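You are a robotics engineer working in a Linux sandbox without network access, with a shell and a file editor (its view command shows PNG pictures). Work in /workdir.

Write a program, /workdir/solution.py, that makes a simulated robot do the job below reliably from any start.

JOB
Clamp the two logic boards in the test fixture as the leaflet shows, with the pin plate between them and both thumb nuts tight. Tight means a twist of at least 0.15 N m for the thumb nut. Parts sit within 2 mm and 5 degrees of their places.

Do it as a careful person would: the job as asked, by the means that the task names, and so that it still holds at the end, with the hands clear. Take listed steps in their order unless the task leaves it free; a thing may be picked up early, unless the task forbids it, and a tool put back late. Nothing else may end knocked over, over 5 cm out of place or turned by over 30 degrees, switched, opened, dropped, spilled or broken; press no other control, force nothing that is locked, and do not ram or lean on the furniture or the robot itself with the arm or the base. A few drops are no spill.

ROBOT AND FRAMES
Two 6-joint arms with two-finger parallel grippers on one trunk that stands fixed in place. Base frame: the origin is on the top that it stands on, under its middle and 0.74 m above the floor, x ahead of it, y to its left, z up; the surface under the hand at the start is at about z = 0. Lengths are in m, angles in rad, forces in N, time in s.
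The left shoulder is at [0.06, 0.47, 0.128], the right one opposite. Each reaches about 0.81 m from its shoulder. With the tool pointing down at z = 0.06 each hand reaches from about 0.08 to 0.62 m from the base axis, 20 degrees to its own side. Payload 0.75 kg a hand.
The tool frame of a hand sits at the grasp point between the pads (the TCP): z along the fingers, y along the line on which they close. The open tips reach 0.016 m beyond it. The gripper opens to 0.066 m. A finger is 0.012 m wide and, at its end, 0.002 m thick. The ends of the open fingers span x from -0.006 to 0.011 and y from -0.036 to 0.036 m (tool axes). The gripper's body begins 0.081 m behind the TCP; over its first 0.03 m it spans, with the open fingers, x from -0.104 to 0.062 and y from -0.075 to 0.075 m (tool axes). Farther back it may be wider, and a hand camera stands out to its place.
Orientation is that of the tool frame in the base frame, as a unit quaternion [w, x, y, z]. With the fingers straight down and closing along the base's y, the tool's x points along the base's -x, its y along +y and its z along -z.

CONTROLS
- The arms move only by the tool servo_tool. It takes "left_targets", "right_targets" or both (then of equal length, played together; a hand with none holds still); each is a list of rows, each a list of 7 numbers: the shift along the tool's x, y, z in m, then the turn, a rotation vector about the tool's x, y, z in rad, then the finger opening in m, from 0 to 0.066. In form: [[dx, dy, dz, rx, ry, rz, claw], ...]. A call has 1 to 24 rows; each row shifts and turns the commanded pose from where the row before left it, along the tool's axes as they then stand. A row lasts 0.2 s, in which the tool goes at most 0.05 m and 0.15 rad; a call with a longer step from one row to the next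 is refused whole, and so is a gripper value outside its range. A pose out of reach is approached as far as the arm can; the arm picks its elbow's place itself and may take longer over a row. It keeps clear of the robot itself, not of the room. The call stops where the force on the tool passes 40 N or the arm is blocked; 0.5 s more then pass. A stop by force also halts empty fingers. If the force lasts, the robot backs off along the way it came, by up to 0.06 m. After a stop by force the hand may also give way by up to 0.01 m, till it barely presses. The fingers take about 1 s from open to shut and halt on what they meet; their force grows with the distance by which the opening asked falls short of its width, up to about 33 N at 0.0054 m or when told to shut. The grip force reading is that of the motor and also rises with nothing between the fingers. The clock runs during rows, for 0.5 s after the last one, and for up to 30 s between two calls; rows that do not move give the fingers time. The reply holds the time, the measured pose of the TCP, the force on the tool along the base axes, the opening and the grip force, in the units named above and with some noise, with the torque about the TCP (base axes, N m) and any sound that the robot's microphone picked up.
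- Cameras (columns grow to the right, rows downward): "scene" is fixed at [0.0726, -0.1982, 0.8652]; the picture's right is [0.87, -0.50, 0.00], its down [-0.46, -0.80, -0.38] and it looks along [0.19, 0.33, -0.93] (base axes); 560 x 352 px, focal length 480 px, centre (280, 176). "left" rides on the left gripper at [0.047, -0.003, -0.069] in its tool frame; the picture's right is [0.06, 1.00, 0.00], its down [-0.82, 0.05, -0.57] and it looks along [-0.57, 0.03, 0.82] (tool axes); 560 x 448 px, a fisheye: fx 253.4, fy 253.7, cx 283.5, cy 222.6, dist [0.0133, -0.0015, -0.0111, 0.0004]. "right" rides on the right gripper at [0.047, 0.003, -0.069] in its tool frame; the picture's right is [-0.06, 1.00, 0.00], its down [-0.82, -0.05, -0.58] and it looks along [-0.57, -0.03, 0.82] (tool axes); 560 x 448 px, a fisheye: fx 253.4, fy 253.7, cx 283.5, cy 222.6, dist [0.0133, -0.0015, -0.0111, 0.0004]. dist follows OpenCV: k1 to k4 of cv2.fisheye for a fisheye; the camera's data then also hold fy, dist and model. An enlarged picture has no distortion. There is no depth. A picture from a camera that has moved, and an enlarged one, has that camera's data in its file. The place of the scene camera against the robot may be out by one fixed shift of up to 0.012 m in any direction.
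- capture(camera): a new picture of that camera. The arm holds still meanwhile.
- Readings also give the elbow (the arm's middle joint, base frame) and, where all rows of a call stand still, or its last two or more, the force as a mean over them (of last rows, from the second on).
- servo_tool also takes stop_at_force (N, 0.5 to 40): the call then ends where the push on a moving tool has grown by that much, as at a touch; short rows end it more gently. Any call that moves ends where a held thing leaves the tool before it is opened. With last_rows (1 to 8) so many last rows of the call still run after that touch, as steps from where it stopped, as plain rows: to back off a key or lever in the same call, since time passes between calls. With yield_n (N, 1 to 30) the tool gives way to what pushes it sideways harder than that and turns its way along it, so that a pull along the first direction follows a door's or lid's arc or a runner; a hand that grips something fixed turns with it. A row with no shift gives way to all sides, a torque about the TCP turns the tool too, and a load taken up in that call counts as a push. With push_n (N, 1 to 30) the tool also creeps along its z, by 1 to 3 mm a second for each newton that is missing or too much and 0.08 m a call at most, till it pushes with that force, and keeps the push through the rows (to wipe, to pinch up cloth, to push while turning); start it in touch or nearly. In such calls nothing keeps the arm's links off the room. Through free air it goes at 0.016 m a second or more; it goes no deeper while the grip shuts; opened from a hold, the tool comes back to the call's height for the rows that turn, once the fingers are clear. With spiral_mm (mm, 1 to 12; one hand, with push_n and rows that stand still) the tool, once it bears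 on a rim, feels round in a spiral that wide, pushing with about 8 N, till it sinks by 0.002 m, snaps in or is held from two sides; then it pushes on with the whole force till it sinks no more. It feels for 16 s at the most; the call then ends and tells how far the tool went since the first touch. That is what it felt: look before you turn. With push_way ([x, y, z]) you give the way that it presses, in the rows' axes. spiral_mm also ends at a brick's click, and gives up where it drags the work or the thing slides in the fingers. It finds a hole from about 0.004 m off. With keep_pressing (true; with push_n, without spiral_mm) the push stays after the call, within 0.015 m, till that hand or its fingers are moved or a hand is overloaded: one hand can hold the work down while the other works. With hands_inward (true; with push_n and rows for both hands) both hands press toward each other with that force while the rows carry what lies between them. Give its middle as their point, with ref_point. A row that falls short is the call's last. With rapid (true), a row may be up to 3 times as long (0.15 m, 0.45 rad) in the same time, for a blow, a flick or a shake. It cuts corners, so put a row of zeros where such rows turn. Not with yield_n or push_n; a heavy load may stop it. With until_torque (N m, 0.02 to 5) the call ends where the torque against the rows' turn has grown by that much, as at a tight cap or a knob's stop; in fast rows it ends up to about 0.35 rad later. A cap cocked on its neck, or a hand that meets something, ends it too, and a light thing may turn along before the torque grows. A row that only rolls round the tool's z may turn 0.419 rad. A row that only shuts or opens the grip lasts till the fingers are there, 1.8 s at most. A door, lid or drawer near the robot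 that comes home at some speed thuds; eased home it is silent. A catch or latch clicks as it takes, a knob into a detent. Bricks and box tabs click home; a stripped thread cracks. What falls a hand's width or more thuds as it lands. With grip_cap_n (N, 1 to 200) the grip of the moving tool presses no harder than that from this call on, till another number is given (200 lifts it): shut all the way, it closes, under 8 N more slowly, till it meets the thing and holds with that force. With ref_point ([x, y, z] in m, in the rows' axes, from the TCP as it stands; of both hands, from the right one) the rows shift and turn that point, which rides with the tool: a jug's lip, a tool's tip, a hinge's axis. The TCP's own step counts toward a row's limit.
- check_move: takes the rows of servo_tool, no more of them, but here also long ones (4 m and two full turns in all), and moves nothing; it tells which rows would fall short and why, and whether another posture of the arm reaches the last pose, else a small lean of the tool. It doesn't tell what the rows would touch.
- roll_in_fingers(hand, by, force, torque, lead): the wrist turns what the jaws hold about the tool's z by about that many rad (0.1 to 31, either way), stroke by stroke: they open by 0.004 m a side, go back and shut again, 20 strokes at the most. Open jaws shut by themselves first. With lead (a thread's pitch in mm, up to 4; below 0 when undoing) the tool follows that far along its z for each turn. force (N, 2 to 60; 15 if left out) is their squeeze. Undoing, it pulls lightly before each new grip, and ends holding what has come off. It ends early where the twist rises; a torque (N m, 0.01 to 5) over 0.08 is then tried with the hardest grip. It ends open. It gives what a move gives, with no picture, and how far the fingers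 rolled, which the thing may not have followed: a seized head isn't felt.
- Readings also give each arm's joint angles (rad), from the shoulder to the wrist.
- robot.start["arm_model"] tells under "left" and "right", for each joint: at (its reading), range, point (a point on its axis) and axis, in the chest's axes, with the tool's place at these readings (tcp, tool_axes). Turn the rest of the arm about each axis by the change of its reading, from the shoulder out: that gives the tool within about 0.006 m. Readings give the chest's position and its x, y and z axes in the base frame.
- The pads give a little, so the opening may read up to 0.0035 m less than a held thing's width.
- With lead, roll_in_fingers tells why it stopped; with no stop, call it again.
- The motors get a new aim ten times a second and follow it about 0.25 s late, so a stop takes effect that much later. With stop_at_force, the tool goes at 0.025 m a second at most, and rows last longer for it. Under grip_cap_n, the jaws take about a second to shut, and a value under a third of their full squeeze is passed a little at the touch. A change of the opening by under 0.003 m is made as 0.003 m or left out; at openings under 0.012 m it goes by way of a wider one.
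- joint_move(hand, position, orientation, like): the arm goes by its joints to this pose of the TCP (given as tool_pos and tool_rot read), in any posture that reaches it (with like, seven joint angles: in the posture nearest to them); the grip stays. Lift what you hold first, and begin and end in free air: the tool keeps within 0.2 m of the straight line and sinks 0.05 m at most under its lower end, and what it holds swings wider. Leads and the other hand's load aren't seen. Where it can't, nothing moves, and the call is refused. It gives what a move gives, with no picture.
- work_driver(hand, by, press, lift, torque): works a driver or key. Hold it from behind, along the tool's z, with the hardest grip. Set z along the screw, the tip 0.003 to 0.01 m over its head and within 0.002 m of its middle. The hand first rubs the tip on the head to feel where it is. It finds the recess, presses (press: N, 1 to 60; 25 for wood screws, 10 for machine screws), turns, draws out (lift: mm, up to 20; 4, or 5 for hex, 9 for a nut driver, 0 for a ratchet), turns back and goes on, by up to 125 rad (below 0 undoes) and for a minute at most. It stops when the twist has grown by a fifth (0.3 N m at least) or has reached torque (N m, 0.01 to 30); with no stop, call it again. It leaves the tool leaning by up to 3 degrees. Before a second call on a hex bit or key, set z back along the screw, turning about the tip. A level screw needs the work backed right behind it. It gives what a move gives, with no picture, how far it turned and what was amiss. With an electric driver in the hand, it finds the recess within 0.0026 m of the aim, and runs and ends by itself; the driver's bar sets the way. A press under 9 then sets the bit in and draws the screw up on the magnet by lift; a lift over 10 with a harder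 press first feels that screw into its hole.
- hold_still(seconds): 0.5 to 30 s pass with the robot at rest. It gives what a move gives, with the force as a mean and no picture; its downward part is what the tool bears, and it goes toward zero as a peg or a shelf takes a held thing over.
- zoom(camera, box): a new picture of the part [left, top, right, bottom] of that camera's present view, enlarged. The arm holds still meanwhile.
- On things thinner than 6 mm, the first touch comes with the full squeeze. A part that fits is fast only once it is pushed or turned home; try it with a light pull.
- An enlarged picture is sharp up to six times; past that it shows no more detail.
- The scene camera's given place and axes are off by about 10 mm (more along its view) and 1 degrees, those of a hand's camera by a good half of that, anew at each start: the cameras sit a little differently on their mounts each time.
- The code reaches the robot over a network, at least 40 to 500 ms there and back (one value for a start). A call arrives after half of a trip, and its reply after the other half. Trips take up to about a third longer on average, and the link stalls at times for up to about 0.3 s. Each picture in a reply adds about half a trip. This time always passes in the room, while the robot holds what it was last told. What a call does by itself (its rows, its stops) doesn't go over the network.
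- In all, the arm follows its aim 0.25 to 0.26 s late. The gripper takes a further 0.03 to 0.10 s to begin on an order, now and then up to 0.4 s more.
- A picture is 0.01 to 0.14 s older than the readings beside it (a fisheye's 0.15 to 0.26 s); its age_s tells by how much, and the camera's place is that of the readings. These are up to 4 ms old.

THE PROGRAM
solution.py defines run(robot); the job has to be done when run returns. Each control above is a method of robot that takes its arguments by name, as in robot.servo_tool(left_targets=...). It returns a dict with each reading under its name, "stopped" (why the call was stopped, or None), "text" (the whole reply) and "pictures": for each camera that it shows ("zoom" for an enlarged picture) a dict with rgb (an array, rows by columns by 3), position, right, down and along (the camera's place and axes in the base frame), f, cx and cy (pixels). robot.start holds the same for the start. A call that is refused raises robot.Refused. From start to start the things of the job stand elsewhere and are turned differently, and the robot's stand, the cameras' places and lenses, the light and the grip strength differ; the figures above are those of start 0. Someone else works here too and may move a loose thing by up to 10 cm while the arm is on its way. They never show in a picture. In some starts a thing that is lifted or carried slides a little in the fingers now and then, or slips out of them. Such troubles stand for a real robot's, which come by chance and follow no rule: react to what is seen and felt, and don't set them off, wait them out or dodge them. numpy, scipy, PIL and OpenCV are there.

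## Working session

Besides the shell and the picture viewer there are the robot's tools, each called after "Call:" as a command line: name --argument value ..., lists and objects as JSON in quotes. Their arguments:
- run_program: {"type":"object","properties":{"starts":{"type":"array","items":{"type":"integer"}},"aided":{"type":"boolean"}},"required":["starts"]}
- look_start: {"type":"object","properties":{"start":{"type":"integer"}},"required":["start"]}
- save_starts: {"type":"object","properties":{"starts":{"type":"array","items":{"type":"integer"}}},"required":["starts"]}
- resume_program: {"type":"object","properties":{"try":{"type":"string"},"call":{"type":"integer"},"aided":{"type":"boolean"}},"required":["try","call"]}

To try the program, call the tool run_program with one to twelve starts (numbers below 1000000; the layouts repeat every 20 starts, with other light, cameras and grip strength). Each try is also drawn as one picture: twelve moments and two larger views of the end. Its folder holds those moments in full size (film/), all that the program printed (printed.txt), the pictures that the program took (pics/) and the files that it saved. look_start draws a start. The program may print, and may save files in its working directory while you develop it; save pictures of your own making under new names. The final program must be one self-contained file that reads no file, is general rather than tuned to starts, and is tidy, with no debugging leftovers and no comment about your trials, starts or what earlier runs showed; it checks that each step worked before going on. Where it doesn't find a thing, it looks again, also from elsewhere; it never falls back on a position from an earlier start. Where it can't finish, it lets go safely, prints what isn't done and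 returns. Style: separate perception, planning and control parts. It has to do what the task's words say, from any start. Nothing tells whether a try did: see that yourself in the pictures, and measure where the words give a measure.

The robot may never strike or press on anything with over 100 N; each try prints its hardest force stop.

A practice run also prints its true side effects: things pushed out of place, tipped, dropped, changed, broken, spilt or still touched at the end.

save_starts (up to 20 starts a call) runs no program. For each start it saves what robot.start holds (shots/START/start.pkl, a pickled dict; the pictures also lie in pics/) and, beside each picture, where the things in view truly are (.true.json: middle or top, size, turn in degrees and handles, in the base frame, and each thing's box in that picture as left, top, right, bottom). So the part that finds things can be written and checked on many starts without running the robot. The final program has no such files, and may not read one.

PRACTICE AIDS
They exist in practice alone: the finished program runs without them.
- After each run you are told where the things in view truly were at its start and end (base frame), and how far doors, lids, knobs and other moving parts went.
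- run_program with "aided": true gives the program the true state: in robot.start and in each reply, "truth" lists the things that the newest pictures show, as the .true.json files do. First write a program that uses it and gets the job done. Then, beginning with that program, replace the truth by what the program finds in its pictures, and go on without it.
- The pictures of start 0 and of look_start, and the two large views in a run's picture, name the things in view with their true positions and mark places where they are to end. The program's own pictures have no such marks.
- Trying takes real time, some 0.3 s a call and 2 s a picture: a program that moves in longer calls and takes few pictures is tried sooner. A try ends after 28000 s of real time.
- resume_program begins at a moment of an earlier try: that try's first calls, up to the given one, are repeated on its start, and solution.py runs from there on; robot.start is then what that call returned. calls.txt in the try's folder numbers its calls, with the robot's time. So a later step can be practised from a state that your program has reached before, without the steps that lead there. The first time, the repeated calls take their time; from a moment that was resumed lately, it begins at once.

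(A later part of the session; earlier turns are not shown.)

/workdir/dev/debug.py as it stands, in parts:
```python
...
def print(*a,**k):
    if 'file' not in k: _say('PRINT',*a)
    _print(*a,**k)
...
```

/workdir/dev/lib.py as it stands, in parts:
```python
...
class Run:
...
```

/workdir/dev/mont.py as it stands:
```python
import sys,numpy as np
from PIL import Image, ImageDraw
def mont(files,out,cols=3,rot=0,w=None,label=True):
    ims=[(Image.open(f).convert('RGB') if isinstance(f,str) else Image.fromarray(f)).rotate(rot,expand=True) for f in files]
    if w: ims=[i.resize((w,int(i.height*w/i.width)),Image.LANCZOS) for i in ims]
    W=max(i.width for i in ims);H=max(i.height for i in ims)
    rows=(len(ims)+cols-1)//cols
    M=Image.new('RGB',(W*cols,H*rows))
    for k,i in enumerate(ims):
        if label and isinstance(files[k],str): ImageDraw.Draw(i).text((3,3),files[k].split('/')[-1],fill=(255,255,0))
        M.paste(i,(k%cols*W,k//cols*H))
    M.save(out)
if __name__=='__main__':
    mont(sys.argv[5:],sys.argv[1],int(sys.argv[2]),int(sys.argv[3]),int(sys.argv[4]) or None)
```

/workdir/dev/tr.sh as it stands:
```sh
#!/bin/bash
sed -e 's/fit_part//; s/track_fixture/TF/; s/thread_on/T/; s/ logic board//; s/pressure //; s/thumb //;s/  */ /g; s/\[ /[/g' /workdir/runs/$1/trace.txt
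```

```bash
cd /workdir && dev/tr.sh 016_start2 | awk 'NR>195' | cut -c1-170 | head -170
```

```text
 #79 pic53@141 release/sight:TF [-0.3 -0.4 -0.1 -0.1 -0. -0.4] n=122 share=0.98
 == bar in fixture [0.6 -0.2 41.4] tilt [-0.1 0.2] yaw -0.1 | fixture [153.1 -19.9 10.2] -86.6 lean [0.6 -4.3 0. ] | in hand [6.4 -0.7 42.9]
[142] l run/let_go/rise step [0. 0. 10.7] miss [0. -0.6 1.4] F [0. -1.2 -1.6] p -1.3 w 66.0
[143] l approach/use/travel step [186. 357.3 143.4] miss [0.8 0.6 0. ] F [-2. 0.8 -1.8] p -1.5 w 66.0
[145] r approach/travel step [-86.9 264.4 -148.1] miss [-0.1 0.9 0.7] F [-0.5 -2.7 -0.8] p 0.0 w 65.8
 #80 pic54@146 approach/identify/find_part: nut [1.6 -0.1 1.3 -0.4 -2. 0.1] n=142 share=0.85
[147] r take/settle step [-0.2 -1.2 -60.9] miss [0.5 0.2 0.4] F [-0.2 0.8 0.8] p 0.0 w 37.7
 #81 pic55@148 take/follow: nut [-0.8 -1.3 2.4 0.1 -0. 0. ] n=137 share=0.82
 -- nut in fixture [35.1 93.7 -1.8] tilt [-0.9 -1.7] | in hand [0.9 1.1 37. ]
[149] r take/settle step [1. -1.7 -18.4] miss [0.9 0.1 -0.2] F [-0.4 0.5 1.5] p 0.0 w 37.7
[150] r take/settle step [-0.9 -0.1 0. ] miss [1. -0.6 -0.9] F [2.3 3.6 -0.4] p -1.9 w 38.0
[151] r take/settle step [-1. 0.6 1.1] miss [-0.4 0.3 -0.7] F [-0.8 -1. -1.6] p -3.1 w 37.7
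[152] r opening (0,) -> 23.9 g 33.5 F [0.4 0.8 -0.2]
[153] r take/lift step [0. 0. 15.] miss [-0.2 -0.1 -0.8] F [0.7 0.3 -2. ] p -3.5 w 23.9
 #82 pic56@154 take/follow: nut [1.2 -0.2 1.6 0.8 0.4 0. ] n=107 share=0.94
 -- nut in fixture [34. 94. 14.] tilt [-0.9 -0.8] | in hand [1.1 -0.1 17.1]
[155] r T/travel/rise step [0. 0. 63.9] miss [-0.1 0.1 -0.9] F [0. 1. -2.3] p -3.8 w 23.9
[156] r T/travel step [-92.9 -20.6 10.6] miss [-1.3 -1. -0.7] F [1. 3.4 -1. ] p -2.5 w 23.9
 #83 pic57@157 T/sight: nut [0.1 0.4 -0.6 -0.1 -0.4 0. ] n=106 share=0.93
 #84 pic57@157 T/sight:TF [-1.3 0.5 0.5 1. -0. 0. ] n=97 share=0.95
 == nut in fixture [54.6 -0.7 85.7] tilt [0.3 1.1] yaw -136.3 | fixture [159. -33. 6.9] -89.4 lean [1.9 -1.6 -0. ] | in hand [0.7 -0.2 17.8]
[158] r T/settle step [0.4 2.7 -24.6] miss [0.1 -0.9 0.8] F [0.6 0.6 0.5] p 0.0 w 23.9
[159] r T/settle step [-0.1 0.9 -0.8] miss [-0.3 -0.1 -0.3] F [0.2 0.4 1.1] p 0.6 w 23.9
 #85 pic58@160 T/sight: nut [0.1 -0.2 0.2 -0.1 -0.4 -0. ] n=101 share=0.90
 #86 pic58@160 T/sight:TF [0.3 0.5 -0.7 0.1 -0. -0.1] n=81 share=0.96
 == nut in fixture [51.6 -0.6 61.6] tilt [0.3 0.1] yaw -136.3 | fixture [159.5 -33.3 6.3] -89.5 lean [1.9 -1.5 -0. ] | in hand [0.9 -0.3 17.6]
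[161] r run/T step [0.5 -0.3 -7. ] miss [-0.5 -0.8 -0.3] F [0.1 -1.6 3.4] p 2.9 w 23.9
 #87 pic59@162 T/sight: nut [0. 0.1 -0.2 -0.5 -0.3 0. ] n=109 share=0.97
 #88 pic59@162 T/sight:TF [0.4 0.3 0.2 0. -0. 0. ] n=82 share=0.98
 == nut in fixture [52.3 -0.9 53.9] tilt [0.8 -0.2] yaw -136.3 | fixture [159.7 -33.7 6.5] -89.5 lean [1.9 -1.5 -0. ] | in hand [0.8 -0.4 17.8]
[163] r run/run/run_down roll 5.21 -> q6 2.60 twist 0.022 pos [159.5 -87.2 76.9] F [-0.3 -0.9 5.3] w 23.9 
[164] r opening (0.04000000000000001,) -> 39.8 g 0.1 F [0.4 0.4 0.1]
[165] r run/run_down/regrip roll -5.21 -> q6 -2.59 twist -0.001 pos [159.7 -88.1 76.6] F [0.3 0.4 -0.2] w 39.8 
 #89 pic60@166 run_down/regrip/follow: nut [0. -0. -0.3 -0.2 -0.2 -0. ] n=154 share=0.92
 -- nut in fixture [52.3 -0.9 53.7] tilt [0.3 0. ] | in hand [0.9 -1.9 16.4]
[167] r run_down/regrip/settle step [-0.4 2.1 2.2] miss [-0.2 0.1 0.2] F [-0.8 -2.4 0.1] p -0.4 w 39.8
[168] r opening (0,) -> 23.9 g 32.9 F [-0.2 0. 0. ]
[169] r run/run/run_down roll 5.21 -> q6 2.59 twist 0.049 pos [159.1 -85.9 78.5] F [1.2 0.8 -1. ] w 23.9 
[170] r opening (0.04000000000000001,) -> 39.8 g 0.0 F [0.3 0.5 0.5]
[171] r run/run_down/regrip roll -5.20 -> q6 -2.60 twist -0.010 pos [159.5 -85.9 78.7] F [-0.1 0.4 0.4] w 39.8 
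 #90 pic61@172 run_down/regrip/follow: nut [0.3 -0.2 -0.9 -0.5 -0.1 -0. ] n=155 share=0.92
 -- nut in fixture [51.9 -0.9 52.8] tilt [0.4 -0.3] | in hand [-0.1 -0.3 19.4]
[173] r opening (0,) -> 23.9 g 33.0 F [-0.2 1.1 1.6]
[174] r run/run/run_down roll 5.20 -> q6 2.59 twist 0.027 pos [158.9 -85.5 78.2] F [1.5 4. -0.1] w 23.9 
[175] r opening (0.04000000000000001,) -> 39.8 g 0.2 F [0.4 -0.5 0. ]
[176] r run/run_down/regrip roll -5.20 -> q6 -2.61 twist -0.011 pos [158.6 -85.4 78.4] F [0. 0.4 0.1] w 39.8 
 #91 pic62@177 run_down/regrip/follow: nut [-0.1 0. -0.6 -0.6 -0.4 -0. ] n=153 share=0.91
 -- nut in fixture [52. -0.9 52.1] tilt [0.7 -0.2] | in hand [0.2 0.9 19.8]
[178] r opening (0,) -> 23.9 g 32.6 F [0.3 1.1 0.1]
[179] r run/run/run_down roll 5.21 -> q6 2.60 twist 0.018 pos [159. -85.7 77.7] F [1.8 0.8 0.2] w 23.9 
[180] r opening (0.04000000000000001,) -> 40.0 g 0.1 F [0.7 1.1 -0.3]
[181] r run/run_down/regrip roll -5.20 -> q6 -2.60 twist -0.000 pos [159. -85.2 77.8] F [0.2 0.5 -1.4] w 40.0 
 #92 pic63@182 run_down/regrip/follow: nut [-0.1 -0.1 -0.8 -0.6 -0.2 0. ] n=152 share=0.90
 -- nut in fixture [52.1 -0.8 51.3] tilt [0.6 -0.3] | in hand [-0.2 0.9 19.9]
[183] r run_down/regrip/settle step [0.4 -0.6 -1.3] miss [0.6 0.1 0.5] F [-0.4 -1.8 0.4] p -0.1 w 40.0
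[184] r opening (0,) -> 24.2 g 32.8 F [0.6 0.2 -1. ]
[185] r run/run/run_down roll 5.18 -> q6 2.59 twist 0.049 pos [158.7 -85.6 76.2] F [-0.4 2. -2.9] w 23.9 
[186] r opening (0.04000000000000001,) -> 39.8 g 0.0 F [0.6 0.7 -0.6]
[187] r run/run_down/regrip roll -5.20 -> q6 -2.60 twist -0.010 pos [158.6 -85.5 76.4] F [0. -0.4 0.4] w 39.8 
 #93 pic64@188 run_down/regrip/follow: nut [-0. 0.3 -0.9 -0.5 -0.3 -0. ] n=153 share=0.91
 -- nut in fixture [52.3 -1. 50.5] tilt [0.5 -0.2] | in hand [-0.1 0.9 19.4]
[189] r opening (0,) -> 24.4 g 32.9 F [-0.7 -2.4 0.1]
[190] r run/run/run_down roll 5.20 -> q6 2.60 twist 0.051 pos [158.9 -85.6 76. ] F [1. 1.2 -0.1] w 23.9 
[191] r opening (0.04000000000000001,) -> 40.0 g 0.1 F [-0.6 0.3 0.4]
[192] r run/run_down/regrip roll -5.20 -> q6 -2.60 twist 0.000 pos [159. -85.1 76.1] F [0.3 -0.7 -0.9] w 40.0 
 #94 pic65@193 run_down/regrip/follow: nut [0. -0.2 -0.7 -0.6 -0. -0. ] n=154 share=0.92
 -- nut in fixture [52.1 -0.9 49.7] tilt [0.5 -0.4] | in hand [-0.4 0.9 19.8]
[194] r opening (0,) -> 24.2 g 32.9 F [-0.7 -0.6 -0.3]
[195] r run/run/run_down roll 5.20 -> q6 2.60 twist 0.068 pos [158.7 -85.1 75.5] F [0.1 0.1 -0.2] w 23.9 
[196] r opening (0.04000000000000001,) -> 40.0 g 0.0 F [0.9 1.5 0.3]
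[197] r run/run_down/regrip roll -5.20 -> q6 -2.59 twist 0.000 pos [159. -84.9 75.6] F [-0.7 0. 0. ] w 40.0 
 #95 pic66@198 run_down/regrip/follow: nut [-0. 0. -0.9 -0.8 -0.1 0. ] n=155 share=0.92
 -- nut in fixture [52.1 -0.9 48.8] tilt [0.6 -0.5] | in hand [-0.6 1.1 20.3]
[199] r run_down/regrip/settle step [0.3 -1. -1.7] miss [0.1 -0.1 0.1] F [-1.1 -2.7 -0.1] p -0.6 w 40.0
[200] r opening (0,) -> 24.4 g 33.6 F [0. -1.3 -0.3]
[201] TEXT ['stopped in row 8 (right hand): the torque grew by the amount asked; the commanded pose is now the measured one']
[201] r run/run/run_down roll 5.18 -> q6 -1.18 twist -0.160 pos [160.1 -86.9 73.8] F [0.9 0.7 0.4] w 23.9 STOP
[202] r opening (0.04000000000000001,) -> 39.8 g 0.0 F [-0.4 0.7 -1.5]
[203] r run/run_down/regrip roll -1.40 -> q6 -2.59 twist -0.000 pos [160.6 -85.2 76.8] F [0.9 2.1 -1.1] w 39.8 
 #96 pic67@204 run_down/regrip/follow: nut [-0.2 -0.1 -0.3 -0.9 -0.1 -0. ] n=155 share=0.92
 -- nut in fixture [52.2 -0.7 48.5] tilt [0.7 -0.6] | in hand [-1.4 -0.3 21.8]
[205] r run_down/regrip/settle step [-1.1 -0.8 -3.2] miss [-0.4 3.5 3.4] F [0.4 1.6 0.7] p 0.2 w 39.8
[206] r run_down/regrip/settle step [0.4 -3.5 -3.4] miss [-0.7 3.5 3.4] F [0.8 1.5 1.2] p 0.7 w 39.8
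[207] r run_down/regrip/settle step [0.7 -3.5 -3.4] miss [0. 1.1 1.8] F [-0.1 1.4 0. ] p -0.5 w 39.8
[208] r run_down/regrip/settle step [-0. -1.1 -1.8] miss [-0.9 -0. 0.7] F [0.2 2. 1.1] p 0.6 w 39.8
[209] r run_down/regrip/settle step [0.9 0. -0.7] miss [-0.2 2.2 3.1] F [-0.5 -0.9 -0.4] p -0.9 w 39.8
[210] r run_down/regrip/settle step [0.2 -2.2 -3.1] miss [0.4 1.3 1.8] F [-0.6 1.4 0.2] p -0.3 w 39.8
[211] r run_down/regrip/settle step [-0.4 -1.3 -1.8] miss [-0.2 -1.1 -0. ] F [0.6 1.8 0.2] p -0.3 w 39.8
[212] r opening (0,) -> 24.6 g 33.4 F [-0.2 2.2 -1.6]
[213] r run/run/tighten roll 0.08 -> q6 -2.57 twist 0.321 pos [158.8 -86.8 73.6] F [0. 0.2 0.2] w 24.6 
[214] r opening (0.04000000000000001,) -> 40.5 g 0.1 F [0.7 0.9 -1.3]
[215] r run/tighten/regrip roll -0.02 -> q6 -2.60 twist 0.009 pos [158.7 -86.4 74.3] F [-0.1 0.1 -0.8] w 40.5 
 #97 pic68@216 tighten/regrip/follow: nut [0.3 -0. 0.5 -0.8 -0. -0. ] n=156 share=0.93
 -- nut in fixture [52. -0.9 49. ] tilt [0.6 -0.5] | in hand [0.9 -0. 18.8]
[217] r opening (0,) -> 24.6 g 33.0 F [0.2 1.4 -3.8]
[218] r run/run/tighten roll 0.08 -> q6 -2.57 twist 0.311 pos [158.9 -86.4 74.6] F [1.4 0.7 -0.1] w 24.6 
[219] r opening (0.038000000000000006,) -> 38.4 g 0.1 F [0.4 1.1 -0.7]
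[220] r release/lift step [0. 0. 25.] miss [0.2 1.2 6.6] F [0.4 0.4 -1.5] p -2.0 w 38.4
[221] r opening (0.066,) -> 66.0 g 0.1 F [0.2 1.7 -2.3]
 #98 pic69@222 release/sight: nut [0.7 0.9 -2.3 0. -0.2 -0. ] n=140 share=0.83
 #99 pic69@222 release/sight:TF [-0.5 -0.8 0.1 -0.1 0. -0.2] n=97 share=0.97
 == nut in fixture [52.6 -1. 46.5] tilt [0.7 -0.5] yaw -136.2 | fixture [159. -33.3 6.6] -89.7 lean [1.9 -1.5 -0. ] | in hand [-1.8 0.4 53.6]
PRINT nut: it is not on its seat
[224] r approach/travel step [96.5 73.3 -5.5] miss [0.7 -0.4 -2.5] F [-1.2 -3.4 -0.8] p 0.0 w 66.0
 #100 pic70@225 approach/identify/find_part: nut [0.3 -1.6 4. 0.2 1.7 -0.1] n=150 share=0.89
[226] r take/settle step [2.8 -0.9 -55.5] miss [0.7 -1.9 -2.9] F [0.6 0.9 1.2] p 0.0 w 38.0
[227] r take/settle step [-0.7 1.9 2.9] miss [0.6 -1.5 -2.1] F [0.9 2.4 -1.8] p -3.0 w 38.0
 #101 pic71@228 take/follow: nut [1.3 -0.8 1.4 -1. -0.8 0. ] n=140 share=0.83
 -- nut in fixture [-18.4 100.6 -0.8] tilt [-0.8 0.8] | in hand [-0.5 -1. 35.7]
[229] r take/settle step [-0.2 1.2 -17.1] miss [0.3 -1. -2.1] F [0.6 -0.8 1.7] p 0.0 w 38.0
[230] r take/settle step [-0.3 1. 2.1] miss [0.8 0.4 0.6] F [0.1 -0.8 -2.1] p -3.8 w 38.0
[231] r take/settle step [-0.8 -0.4 0. ] miss [-0.6 0.5 0.5] F [-0.1 2.4 -1.3] p -3.0 w 38.0
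[232] r take/settle step [0.6 -0.5 -1.1] miss [-0.5 -0.6 -0.3] F [1.6 2.3 -0.5] p -2.2 w 38.0
[233] r take/settle step [0.5 0.6 0. ] miss [0.5 1.1 1.5] F [-1.7 -2.8 -0.2] p -1.9 w 38.0
[234] r take/settle step [-0.5 -1.1 -1.2] miss [0.1 -0.8 -0.4] F [-0.3 0.7 0.8] p -0.9 w 38.0
[235] r take/settle step [-0.1 0.8 0. ] miss [0.3 0.7 1.3] F [-1.8 -2.5 0.5] p -1.2 w 38.0
[236] r opening (0,) -> 24.2 g 33.1 F [0.3 2.6 0.1]
[237] r take/lift step [0. 0. 15.] miss [-0.3 0.1 -1.9] F [0.4 -0.1 -1.8] p -3.5 w 24.2
 #102 pic72@238 take/follow: nut [1.1 -0.1 0.4 -0.2 0.5 0. ] n=110 share=0.94
 -- nut in fixture [-18.4 101.4 12.6] tilt [-1.2 1.4] | in hand [1.6 -0.1 19.1]
[239] r T/travel/rise step [0. 0. 63.2] miss [-0.1 -0.8 -0.7] F [0.6 0. -2.8] p -4.5 w 24.2
[240] r T/travel step [-101.1 -72.9 12.5] miss [-0.1 0.5 -0.1] F [0.5 2.2 -0.9] p -2.6 w 24.2
 #103 pic73@241 T/sight: nut [-0.3 0.8 -0.9 0.7 -0.3 0.1] n=91 share=0.78
 #104 pic73@241 T/sight:TF [-0.1 -0. 0.2 -0. 0. 0.1] n=95 share=0.97
 == nut in fixture [52. -0.9 86.4] tilt [0.1 0.8] yaw -166.1 | fixture [159. -33.2 6.8] -89.6 lean [1.9 -1.6 -0. ] | in hand [0.8 -0.2 20. ]
[242] r T/settle step [0.6 0. -25.3] miss [1.5 -0.4 2.3] F [-0.6 -2.9 12.4] p 0.0 w 24.2
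[243] r T/settle step [-1.5 0.4 -2.3] miss [1.5 -0.5 2.2] F [-0.1 -1.8 7.3] p -5.1 w 24.2
[244] r T/settle step [-1.5 0.5 -2.2] miss [1.5 -0. 2.2] F [-1.7 -6.3 7. ] p -5.4 w 24.2
[245] r T/settle step [-1.5 0. -2.2] miss [1.6 -0. 2.1] F [0. -1.5 11.3] p -1.1 w 24.2
[246] r T/settle step [-1.6 0. -2.1] miss [1.6 0.1 2.1] F [0.2 -3.5 6.8] p -5.6 w 24.2
[247] r T/settle step [-1.6 -0.1 -2.1] miss [1.6 -0. 2. ] F [0.3 -3.8 10.3] p -2.1 w 24.2
[248] r T/settle step [-1.6 0. -2. ] miss [1.6 -0. 1.9] F [0.6 -3.9 14.9] p 2.5 w 24.2
 #105 pic74@249 T/sight: nut [-4.6 8.3 -6.3 15.6 10.3 -2.9] n=89 share=0.74
 #106 pic74@249 T/sight:TF [0.4 0.6 -0.3 0.1 0. -0.2] n=80 share=0.96
 == nut in fixture [57.9 -5.7 57. ] tilt [-12.9 12.7] yaw -167.4 | fixture [159.6 -33.6 6.5] -89.8 lean [1.8 -1.5 -0. ] | in hand [-8.7 -0.5 26.3]
[250] r run/T step [-0.4 -0.3 -1. ] miss [-2.4 0.1 -0.8] F [-0.4 2.1 -0.3] p -12.7 w 24.2
 #107 pic75@251 T/sight: nut [1.1 1. 0. 3.7 -4.8 0.1] n=72 share=0.59
PRINT nut: lost sight of the thumb nut
[252] r let_go/travel/rise step [0. 0. 13.4] miss [-2. -0.9 -0.8] F [0.1 0.7 -1.8] p -14.2 w 24.2
[253] r run/let_go/travel step [103.4 73. 0.8] miss [0.8 -0.7 -5.4] F [-1. -4.9 -0.1] p -12.5 w 24.2
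[254] r run/let_go/travel step [-0.8 0.7 -50.5] miss [-3.2 -0.2 -5.2] F [0.3 0.9 0.6] p 0.0 w 24.2
[255] r run/run/let_go step [3.2 0.2 -6.3] miss [0.4 -0.5 -4.4] F [0.6 0.5 -0.2] p -0.8 w 24.2
[256] r opening (0.0342,) -> 34.0 g 0.1 F [1.6 3. 0.3]
[257] r run/let_go/rise step [0. 0. 72.2] miss [-0.9 1. -2.4] F [-0.2 1.3 -2. ] p -2.6 w 34.0
[258] r approach/travel step [0.8 -1. 2.4] miss [0.7 -0.7 -1.6] F [1.1 4.8 -0.3] p -0.9 w 66.0
 #108 pic76@259 approach/identify/find_part: nut [0.2 -0.3 -0.3 -0.7 0.3 0.1] n=131 share=0.91
[260] r take/settle step [2. -5.2 -55.3] miss [-0.5 -1.3 -3.6] F [0.4 -0.7 1.3] p 0.0 w 38.0
[261] r take/settle step [0.5 1.3 3.6] miss [-0.2 -0.3 -1.2] F [-0.2 0.8 -1.8] p -3.1 w 38.0
 #109 pic77@262 take/follow: nut [0.7 -0.3 -0.3 -1.3 0.5 -0. ] n=143 share=0.85
 -- nut in fixture [-12.9 102.9 -1.3] tilt [-1. 1.3] | in hand [0.3 -0.9 38.2]
[263] r take/settle step [0.8 0.5 -19.6] miss [0.9 1.4 -0.8] F [-2.2 -2.8 0.1] p 0.0 w 38.0
[264] r take/settle step [-0.9 -1.4 0.8] miss [-0.8 0.6 -1.4] F [2.3 4.2 -0.3] p -0.4 w 38.0
[265] r take/settle step [0.8 -0.6 1.4] miss [-0.6 -0.1 -0.7] F [-0.5 -0.2 -1.2] p -1.3 w 38.0
[266] r opening (0,) -> 23.9 g 33.3 F [-0.7 -0.5 0.2]
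[267] r take/lift step [0. 0. 15.] miss [-0.7 -0.9 -1.9] F [-0.5 0.3 -3.3] p -3.4 w 23.9
 #110 pic78@268 take/follow: nut [0.1 -0.4 1. 0.5 -0. -0.1] n=107 share=0.93
 -- nut in fixture [-11.4 102.2 12.8] tilt [-0.9 1.5] | in hand [0.5 -0.2 17.3]
[269] r T/travel/rise step [0. 0. 64.9] miss [-0.6 0.3 -0.4] F [0.4 0.2 -1.8] p -1.9 w 23.9
[270] r T/travel step [-101.8 -65.5 10.3] miss [-1.6 0.3 0.8] F [1. 4.3 -1. ] p -1.1 w 23.9
 #111 pic79@271 T/sight: nut [0.1 0.3 -0.3 0.2 -0.7 0. ] n=91 share=0.81
 #112 pic79@271 T/sight:TF [-0.2 -1. -0.1 -0.1 -0. 0.1] n=94 share=0.96
 == nut in fixture [51.9 -1.1 88.1] tilt [0.8 0.4] yaw -165.7 | fixture [158.7 -33.4 6.5] -89.7 lean [1.8 -1.6 -0. ] | in hand [0.3 -0.5 17.6]
[272] r T/settle step [1. 0.1 -27. ] miss [0.4 0.7 2.8] F [-1.2 -3.5 13.8] p 0.0 w 23.9
[273] r T/settle step [-0.4 -0.7 -2.8] miss [0.5 0.9 2.7] F [-1.4 -3.3 13.5] p -0.3 w 23.9
[274] r T/settle step [-0.5 -0.9 -2.7] miss [0.5 1. 2.7] F [-1.1 -2.2 13.3] p -0.5 w 23.9
[275] r T/settle step [-0.5 -1. -2.7] miss [0.6 1.1 2.7] F [0.3 -1.7 13.3] p -0.5 w 23.9
[276] r T/settle step [-0.6 -1.1 -2.7] miss [0.6 1.1 2.7] F [0.7 0.1 11.4] p -2.4 w 23.9
[277] r T/settle step [-0.6 -1.1 -2.7] miss [0.6 1. 2.7] F [-0.2 -2.9 13. ] p -0.8 w 23.9
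[278] r T/settle step [-0.6 -1. -2.7] miss [0.6 1. 2.7] F [0.5 1.8 12.6] p -1.2 w 23.9
 #113 pic80@279 T/sight: nut [1. -2.8 3.2 -3.7 -0.6 -0.1] n=98 share=0.89
```

```bash
cd /workdir && dev/tr.sh 016_start0 | awk '/== bar in/{n=NR} {a[NR]=$0} END{for(i=n;i<=NR&&i<n+125;i++)print a[i]}' | grep -v '^ #' | grep -v 'opening (0.04' | cut -c1-150
```

```text
 == bar in fixture [0.2 -0.3 41.4] tilt [0.1 0.1] yaw 0.2 | fixture [259.8 28.1 4.2] -92.5 lean [-2.6 2.5 0. ] | in hand [3.4 0.1 40.3]
[141] l run/let_go/rise step [0. 0. 13.3] miss [0.7 -1.8 0.4] F [0.6 0.3 -1.4] p -2.5 w 66.0
[142] l approach/travel step [82. 45. -0.4] miss [1.4 0.7 1.9] F [-1.4 1.9 -0.8] p -1.9 w 66.0
[144] l take/settle step [-8.6 3.7 -59.6] miss [0. -1. -1.1] F [0.2 -0.2 1.7] p 0.0 w 38.0
 -- nut in fixture [-46.9 73.5 -0.9] tilt [0.3 -0.1] | in hand [1.1 0.3 37. ]
[146] l take/settle step [0.5 0.9 -18.4] miss [0.1 2.1 0.1] F [0.1 0. 0.5] p 0.0 w 38.0
[147] l take/settle step [-0.1 -2.1 0. ] miss [-0.6 1. -0.9] F [-1.3 1.4 -0.6] p -1.1 w 38.0
[148] l take/settle step [0.6 -1. 0.8] miss [-0.5 0.7 -0.7] F [-0.1 1.6 -0.5] p -1.0 w 38.0
[149] l take/settle step [0.5 -0.7 0.7] miss [1.4 -0.8 1.6] F [-0.7 3.2 -0.9] p -1.4 w 38.0
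[150] l take/settle step [-1.4 0.8 -1.6] miss [0.9 -0.8 1.3] F [1.5 -1.4 0.1] p -0.4 w 38.0
[151] l take/settle step [-0.9 0.8 -1.3] miss [-0.2 -0.2 0.4] F [0.1 -0.4 0.5] p 0.0 w 38.0
[152] l opening (0,) -> 24.4 g 33.3 F [1. -1.8 0. ]
[153] l take/lift step [0. 0. 15.] miss [0. -1. -0.9] F [-0.4 -0.1 -1.9] p -2.4 w 24.4
 -- nut in fixture [-44.7 73.9 13.6] tilt [-0.8 -0.4] | in hand [0.6 0.2 18.5]
[155] l T/travel/rise step [0. 0. 62.9] miss [-0.5 -0.2 0.1] F [1.2 -0.8 -2.1] p -2.6 w 24.4
[158] l T/travel step [-72.3 11.4 11. ] miss [-0.3 -0.2 -0.4] F [0.7 -1.3 -0.8] p -1.3 w 24.4
 == nut in fixture [-52.7 2.1 87.4] tilt [-0.6 -1.2] yaw -120.9 | fixture [257.6 27.1 4.2] -92.7 lean [-2.9 2. -0. ] | in hand [0.6 0. 18.3]
[160] l T/settle step [-1.7 -0.8 -26.3] miss [-1.6 0.9 -0.5] F [-0.3 -0.9 1.4] p 0.0 w 24.4
[161] l T/settle step [1.6 -0.9 0. ] miss [-0.1 1.3 -2.2] F [-1. 2.9 -0.4] p -1.8 w 24.4
[162] l T/settle step [0.1 -1.3 2.7] miss [-0.5 1.6 0.1] F [0. -0.6 -2. ] p -3.4 w 24.4
[163] l T/settle step [0.5 -1.6 0. ] miss [0. 0.5 -1.3] F [-0.8 3. -0.5] p -1.9 w 24.4
 == nut in fixture [-52.5 0.4 59.6] tilt [0.7 0.2] yaw -120.8 | fixture [256.9 27.4 4.4] -92.9 lean [-2.9 1.9 -0. ] | in hand [0.5 0.1 18.4]
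[165] l run/T step [-0.5 -0.2 -5.1] miss [-0.2 0. 0.2] F [0.9 -2.4 -1.2] p -2.6 w 24.3
 == nut in fixture [-52.4 -0.2 54.6] tilt [-0.3 0.3] yaw -121.0 | fixture [256.9 27.1 4.4] -92.9 lean [-2.9 1.9 -0. ] | in hand [0.4 0.1 18.5]
[167] l run/run/run_down roll 5.24 -> q6 2.60 twist 0.040 pos [258.7 80. 76.9] F [2. -3. -8.8] w 24.2 
[169] l run/run_down/regrip roll -5.20 -> q6 -2.60 twist -0.014 pos [258.4 79.8 77.8] F [0.7 -0.4 -1. ] w 40.1 
 -- nut in fixture [-52.7 -0.3 53.7] tilt [0.2 -0.2] | in hand [-0.2 -0.9 19.8]
[171] l opening (0,) -> 23.9 g 33.0 F [1.2 0. -0.9]
[172] l run/run/run_down roll 5.20 -> q6 2.59 twist 0.029 pos [259.2 80. 77.5] F [1.2 -2.3 -2. ] w 23.8 
[174] l run/run_down/regrip roll -5.19 -> q6 -2.60 twist -0.032 pos [258.6 79.5 77.6] F [0.1 -1.5 -0.4] w 39.8 
 -- nut in fixture [-52.6 -0.9 53.2] tilt [-0. 0.1] | in hand [-0.5 0. 20.1]
[176] l run_down/regrip/settle step [-0. 0.2 -1.5] miss [-0.3 -0.8 -1.5] F [-1.1 1.9 0. ] p -1.4 w 39.8
[177] l run_down/regrip/settle step [0.3 0.8 1.5] miss [-1. -1.1 -0.6] F [1.4 -0.9 -1.4] p -2.8 w 39.8
[178] l run_down/regrip/settle step [1. 1.1 0. ] miss [-1.1 -0.9 0.4] F [0.3 -1. 0.2] p -1.2 w 39.8
[179] l run_down/regrip/settle step [1.1 0.9 0. ] miss [-1.1 -0.8 0. ] F [-0.6 -0.5 0.1] p -1.3 w 39.8
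[180] l run_down/regrip/settle step [1.1 0.8 0. ] miss [-0.6 -0.1 1.4] F [-1.1 1.2 -0.3] p -1.7 w 39.8
[181] l opening (0,) -> 23.8 g 32.7 F [-0.1 1.6 -0.3]
[182] l run/run/run_down roll 5.20 -> q6 2.60 twist 0.021 pos [258.9 80. 77. ] F [2.6 -1.6 0.1] w 23.8 
[184] l run/run_down/regrip roll -5.21 -> q6 -2.60 twist -0.002 pos [258.5 80.5 77.8] F [-0.4 -0.2 -0.1] w 39.8 
 -- nut in fixture [-52.9 -0.8 52.4] tilt [-0. 0.] | in hand [0.6 -0.4 21. ]
[186] l run_down/regrip/settle step [0.3 -0.5 -2.4] miss [0.6 -0.5 1. ] F [0.1 -1.9 -0.9] p -2.3 w 39.8
[187] l opening (0,) -> 23.9 g 33.6 F [-0.5 -0.2 -0.1]
[188] l run/run/run_down roll 5.19 -> q6 2.59 twist 0.024 pos [259.5 79.9 75.9] F [1.2 -2.8 0.3] w 23.8 
[190] l run/run_down/regrip roll -5.19 -> q6 -2.60 twist 0.014 pos [259.9 80.1 77.4] F [-1.2 1.5 -0.8] w 39.8 
 -- nut in fixture [-53. -0.8 51.7] tilt [-0.2 -0. ] | in hand [0.2 1.1 21.3]
[192] l run_down/regrip/settle step [-1.1 -0.1 -2.7] miss [0.2 0.2 0.5] F [0.1 -1.2 0.3] p -1.1 w 39.8
[193] l opening (0,) -> 24.1 g 33.2 F [0.2 -0.2 -2.6]
[194] l run/run/run_down roll 5.20 -> q6 2.59 twist 0.053 pos [258.5 80.4 74.4] F [-0.8 -0.3 1.1] w 23.9 
[196] l run/run_down/regrip roll -5.20 -> q6 -2.60 twist 0.015 pos [258.3 81. 74.8] F [0.5 -1. -0.6] w 39.9 
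 -- nut in fixture [-52.9 -1.3 50.7] tilt [-0.1 0.1] | in hand [1.1 -0.1 19.7]
[198] l run_down/regrip/settle step [-0. -0.9 -1.1] miss [0. 0.1 1.1] F [1. -2.1 0.8] p -0.6 w 39.9
[199] l opening (0,) -> 23.9 g 32.7 F [-0.4 -1. 0.1]
[200] l run/run/run_down roll 5.20 -> q6 2.59 twist 0.045 pos [258.6 80.3 74.3] F [2.6 -3.4 -0.3] w 23.9 
[202] l run/run_down/regrip roll -5.19 -> q6 -2.59 twist 0.004 pos [258.9 80.2 75.8] F [-1.5 0.7 -0.2] w 39.9 
 -- nut in fixture [-53.6 -1.9 49.8] tilt [-0.2 0. ] | in hand [-0.3 1.2 21.7]
[204] l run_down/regrip/settle step [-1.2 0.5 -3.1] miss [0.9 -0.2 0.9] F [1.9 -3.6 0.2] p -1.2 w 39.9
[205] l run_down/regrip/settle step [-0.9 0.2 -0.9] miss [-0.9 0.2 -1.1] F [-1.2 2.6 0.3] p -1.1 w 39.9
[206] l run_down/regrip/settle step [0.9 -0.2 1.1] miss [0.2 -0.4 1.1] F [-0.6 1. -2.4] p -3.8 w 39.9
[207] l opening (0,) -> 24.0 g 33.4 F [2. -3. 2.4]
[208] l run/run/run_down roll 5.20 -> q6 2.60 twist 0.014 pos [257.7 80.5 73.5] F [1.7 -3.8 -1.3] w 23.9 
[210] l run/run_down/regrip roll -5.20 -> q6 -2.60 twist 0.022 pos [257.4 80.1 74.3] F [-1.1 1.3 0.3] w 39.9 
 -- nut in fixture [-53.8 -3.1 49.2] tilt [-0.5 0.2] | in hand [-0.7 0.9 20.8]
[212] l run_down/regrip/settle step [-0.9 0.8 -2.2] miss [-0.1 -1. 1.5] F [1.8 -3.2 -1. ] p -2.4 w 39.9
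[213] l run_down/regrip/settle step [0.1 1. -1.5] miss [1.2 0.6 -0.8] F [0.6 -1.7 0.3] p -1.1 w 39.9
[214] l run_down/regrip/settle step [-1.2 -0.6 0.8] miss [-0.9 0.3 0.6] F [-1.4 1.7 -1.3] p -2.7 w 39.9
[215] l run_down/regrip/settle step [0.9 -0.3 0. ] miss [0.4 -0. 0.6] F [-0.3 0.9 0.8] p -0.6 w 39.9
[216] l opening (0,) -> 24.1 g 32.8 F [2.2 -3. -0.3]
[217] TEXT ['stopped in row 8 (left hand): the torque grew by the amount asked; the commanded pose is now the measured one']
[217] l run/run/run_down roll 5.21 -> q6 -1.16 twist -0.177 pos [255.2 81.2 73. ] F [-0.5 0.4 -0.3] w 23.9 STOP
[219] l run/run_down/regrip roll -1.43 -> q6 -2.60 twist 0.031 pos [255.5 79.1 75. ] F [0.6 0.8 -0.4] w 39.8 
 -- nut in fixture [-53.8 -3. 48.4] tilt [-0.5 -0.2] | in hand [-2.1 -0.9 22.2]
[221] l run_down/regrip/settle step [1.1 1.9 -3.6] miss [1.7 -2.6 3.3] F [-0.2 -0.8 0.9] p -0.5 w 39.8
[222] l run_down/regrip/settle step [-1.7 2.6 -3.3] miss [0.7 -0.7 3.1] F [-0.9 2.2 -0.3] p -1.7 w 39.8
[223] l run_down/regrip/settle step [-0.7 0.7 -3.1] miss [0.6 -0.9 2.7] F [0.1 0.3 0. ] p -1.4 w 39.8
[224] l run_down/regrip/settle step [-0.6 0.9 -2.7] miss [0.9 -1.9 1.8] F [-0.3 0.4 1. ] p -0.4 w 39.8
[225] l run_down/regrip/settle step [-0.9 1.9 -1.8] miss [-0.3 -1.9 1.5] F [-1.3 -0.6 -0.6] p -2.0 w 39.8
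[226] l run_down/regrip/settle step [0.3 1.9 -1.5] miss [-0.6 0.8 0.8] F [-1.1 2.9 -0.8] p -2.2 w 39.8
[227] l run_down/regrip/settle step [0.6 -0.8 -0.8] miss [0.1 -0.7 1.1] F [-1. -0.1 0.4] p -1.0 w 39.8
[228] l opening (0,) -> 24.2 g 32.8 F [0. 0.2 -0.3]
[229] l run/run/tighten roll 0.08 -> q6 -2.56 twist 0.292 pos [256.4 80.1 72.5] F [-0.5 -1.6 -4.4] w 24.2 
[231] l run/tighten/regrip roll -0.04 -> q6 -2.60 twist -0.003 pos [256.6 79.7 73.4] F [0.6 -0.4 -0.9] w 40.1 
 -- nut in fixture [-54.3 -2.4 48.6] tilt [-0.4 0. ] | in hand [-1.9 -0.4 20.4]
[233] l tighten/regrip/settle step [0.6 1.7 -1.8] miss [1. 0.6 0.8] F [-0.4 -1.4 1.1] p -0.3 w 40.1
[234] l tighten/regrip/settle step [-1. -0.6 -0.8] miss [1.7 -0. 1.6] F [-0.4 2.6 0.1] p -1.3 w 40.1
[235] l tighten/regrip/settle step [-1.7 0. -1.6] miss [-0. 0.3 0.2] F [-0.2 -0.5 1.4] p 0.0 w 40.1
[236] l opening (0,) -> 24.3 g 32.9 F [0. 0.1 -2.6]
[237] l run/run/tighten roll 0.08 -> q6 -2.56 twist 0.304 pos [256.7 81.7 71.7] F [0. -0.7 -2.3] w 24.3 
[238] l opening (0.038000000000000006,) -> 38.3 g 0.0 F [0.6 -1.9 -1. ]
[239] l release/lift step [0. 0. 25.] miss [0.6 -2.3 9.2] F [1.2 -1.2 -1.1] p -2.5 w 38.3
[240] l opening (0.066,) -> 66.0 g 0.0 F [0.4 -2.5 -0.8]
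 == nut in fixture [-52.5 -0.2 48. ] tilt [-0.2 0.3] yaw -122.7 | fixture [255.8 28.9 4. ] -91.1 lean [-2.9 1.9 -0. ] | in hand [-2.8 2.9 55.5]
[244] l approach/use/travel step [81.5 250.3 142. ] miss [0.1 -0.3 -0.4] F [0.3 -0.6 -1.3] p -2.7 w 66.0
[246] r approach/travel step [15.8 316.1 -144. ] miss [1.1 1. -1.1] F [0.7 0.3 0. ] p 0.0 w 65.8
[248] r take/settle step [-8. 6.4 -57.7] miss [0.1 1.7 -1.7] F [0.4 1.4 1.5] p 0.0 w 37.8
```

```bash
cd /workdir && cat > /tmp/f.py <<'E'
exec(open('/workdir/dev/lib.py').read())
for n in ('013_start1','014_start1','015_start1','016_start0','016_start2'):
    try: r=Run(n)
    except Exception as e: print(n,e);continue
    F=np.array([m[10] for m in r.moves if len(m)>10 and m[9]][:75])
    if len(F): print(n,len(F),F.min(0),F.max(0))
    print(r.calls[0][2]['arm_model']['left']['range'] if n.endswith('2') else '')
E
python3 /tmp/f.py
```

```text
016_start0 75 [-2.4 -5.4 -3. ] [3.  5.7 1.9]

016_start2 75 [-2.4 -4.4 -3.3] [2.3 4.2 2. ]
[[-3.05433, 3.05433], [-1.81514, 1.22173], [0.0, 0.0], [0.03491, 3.10669], [-3.05433, 3.05433], [-1.8326, 2.19911], [-3.05433, 3.05433]]
```

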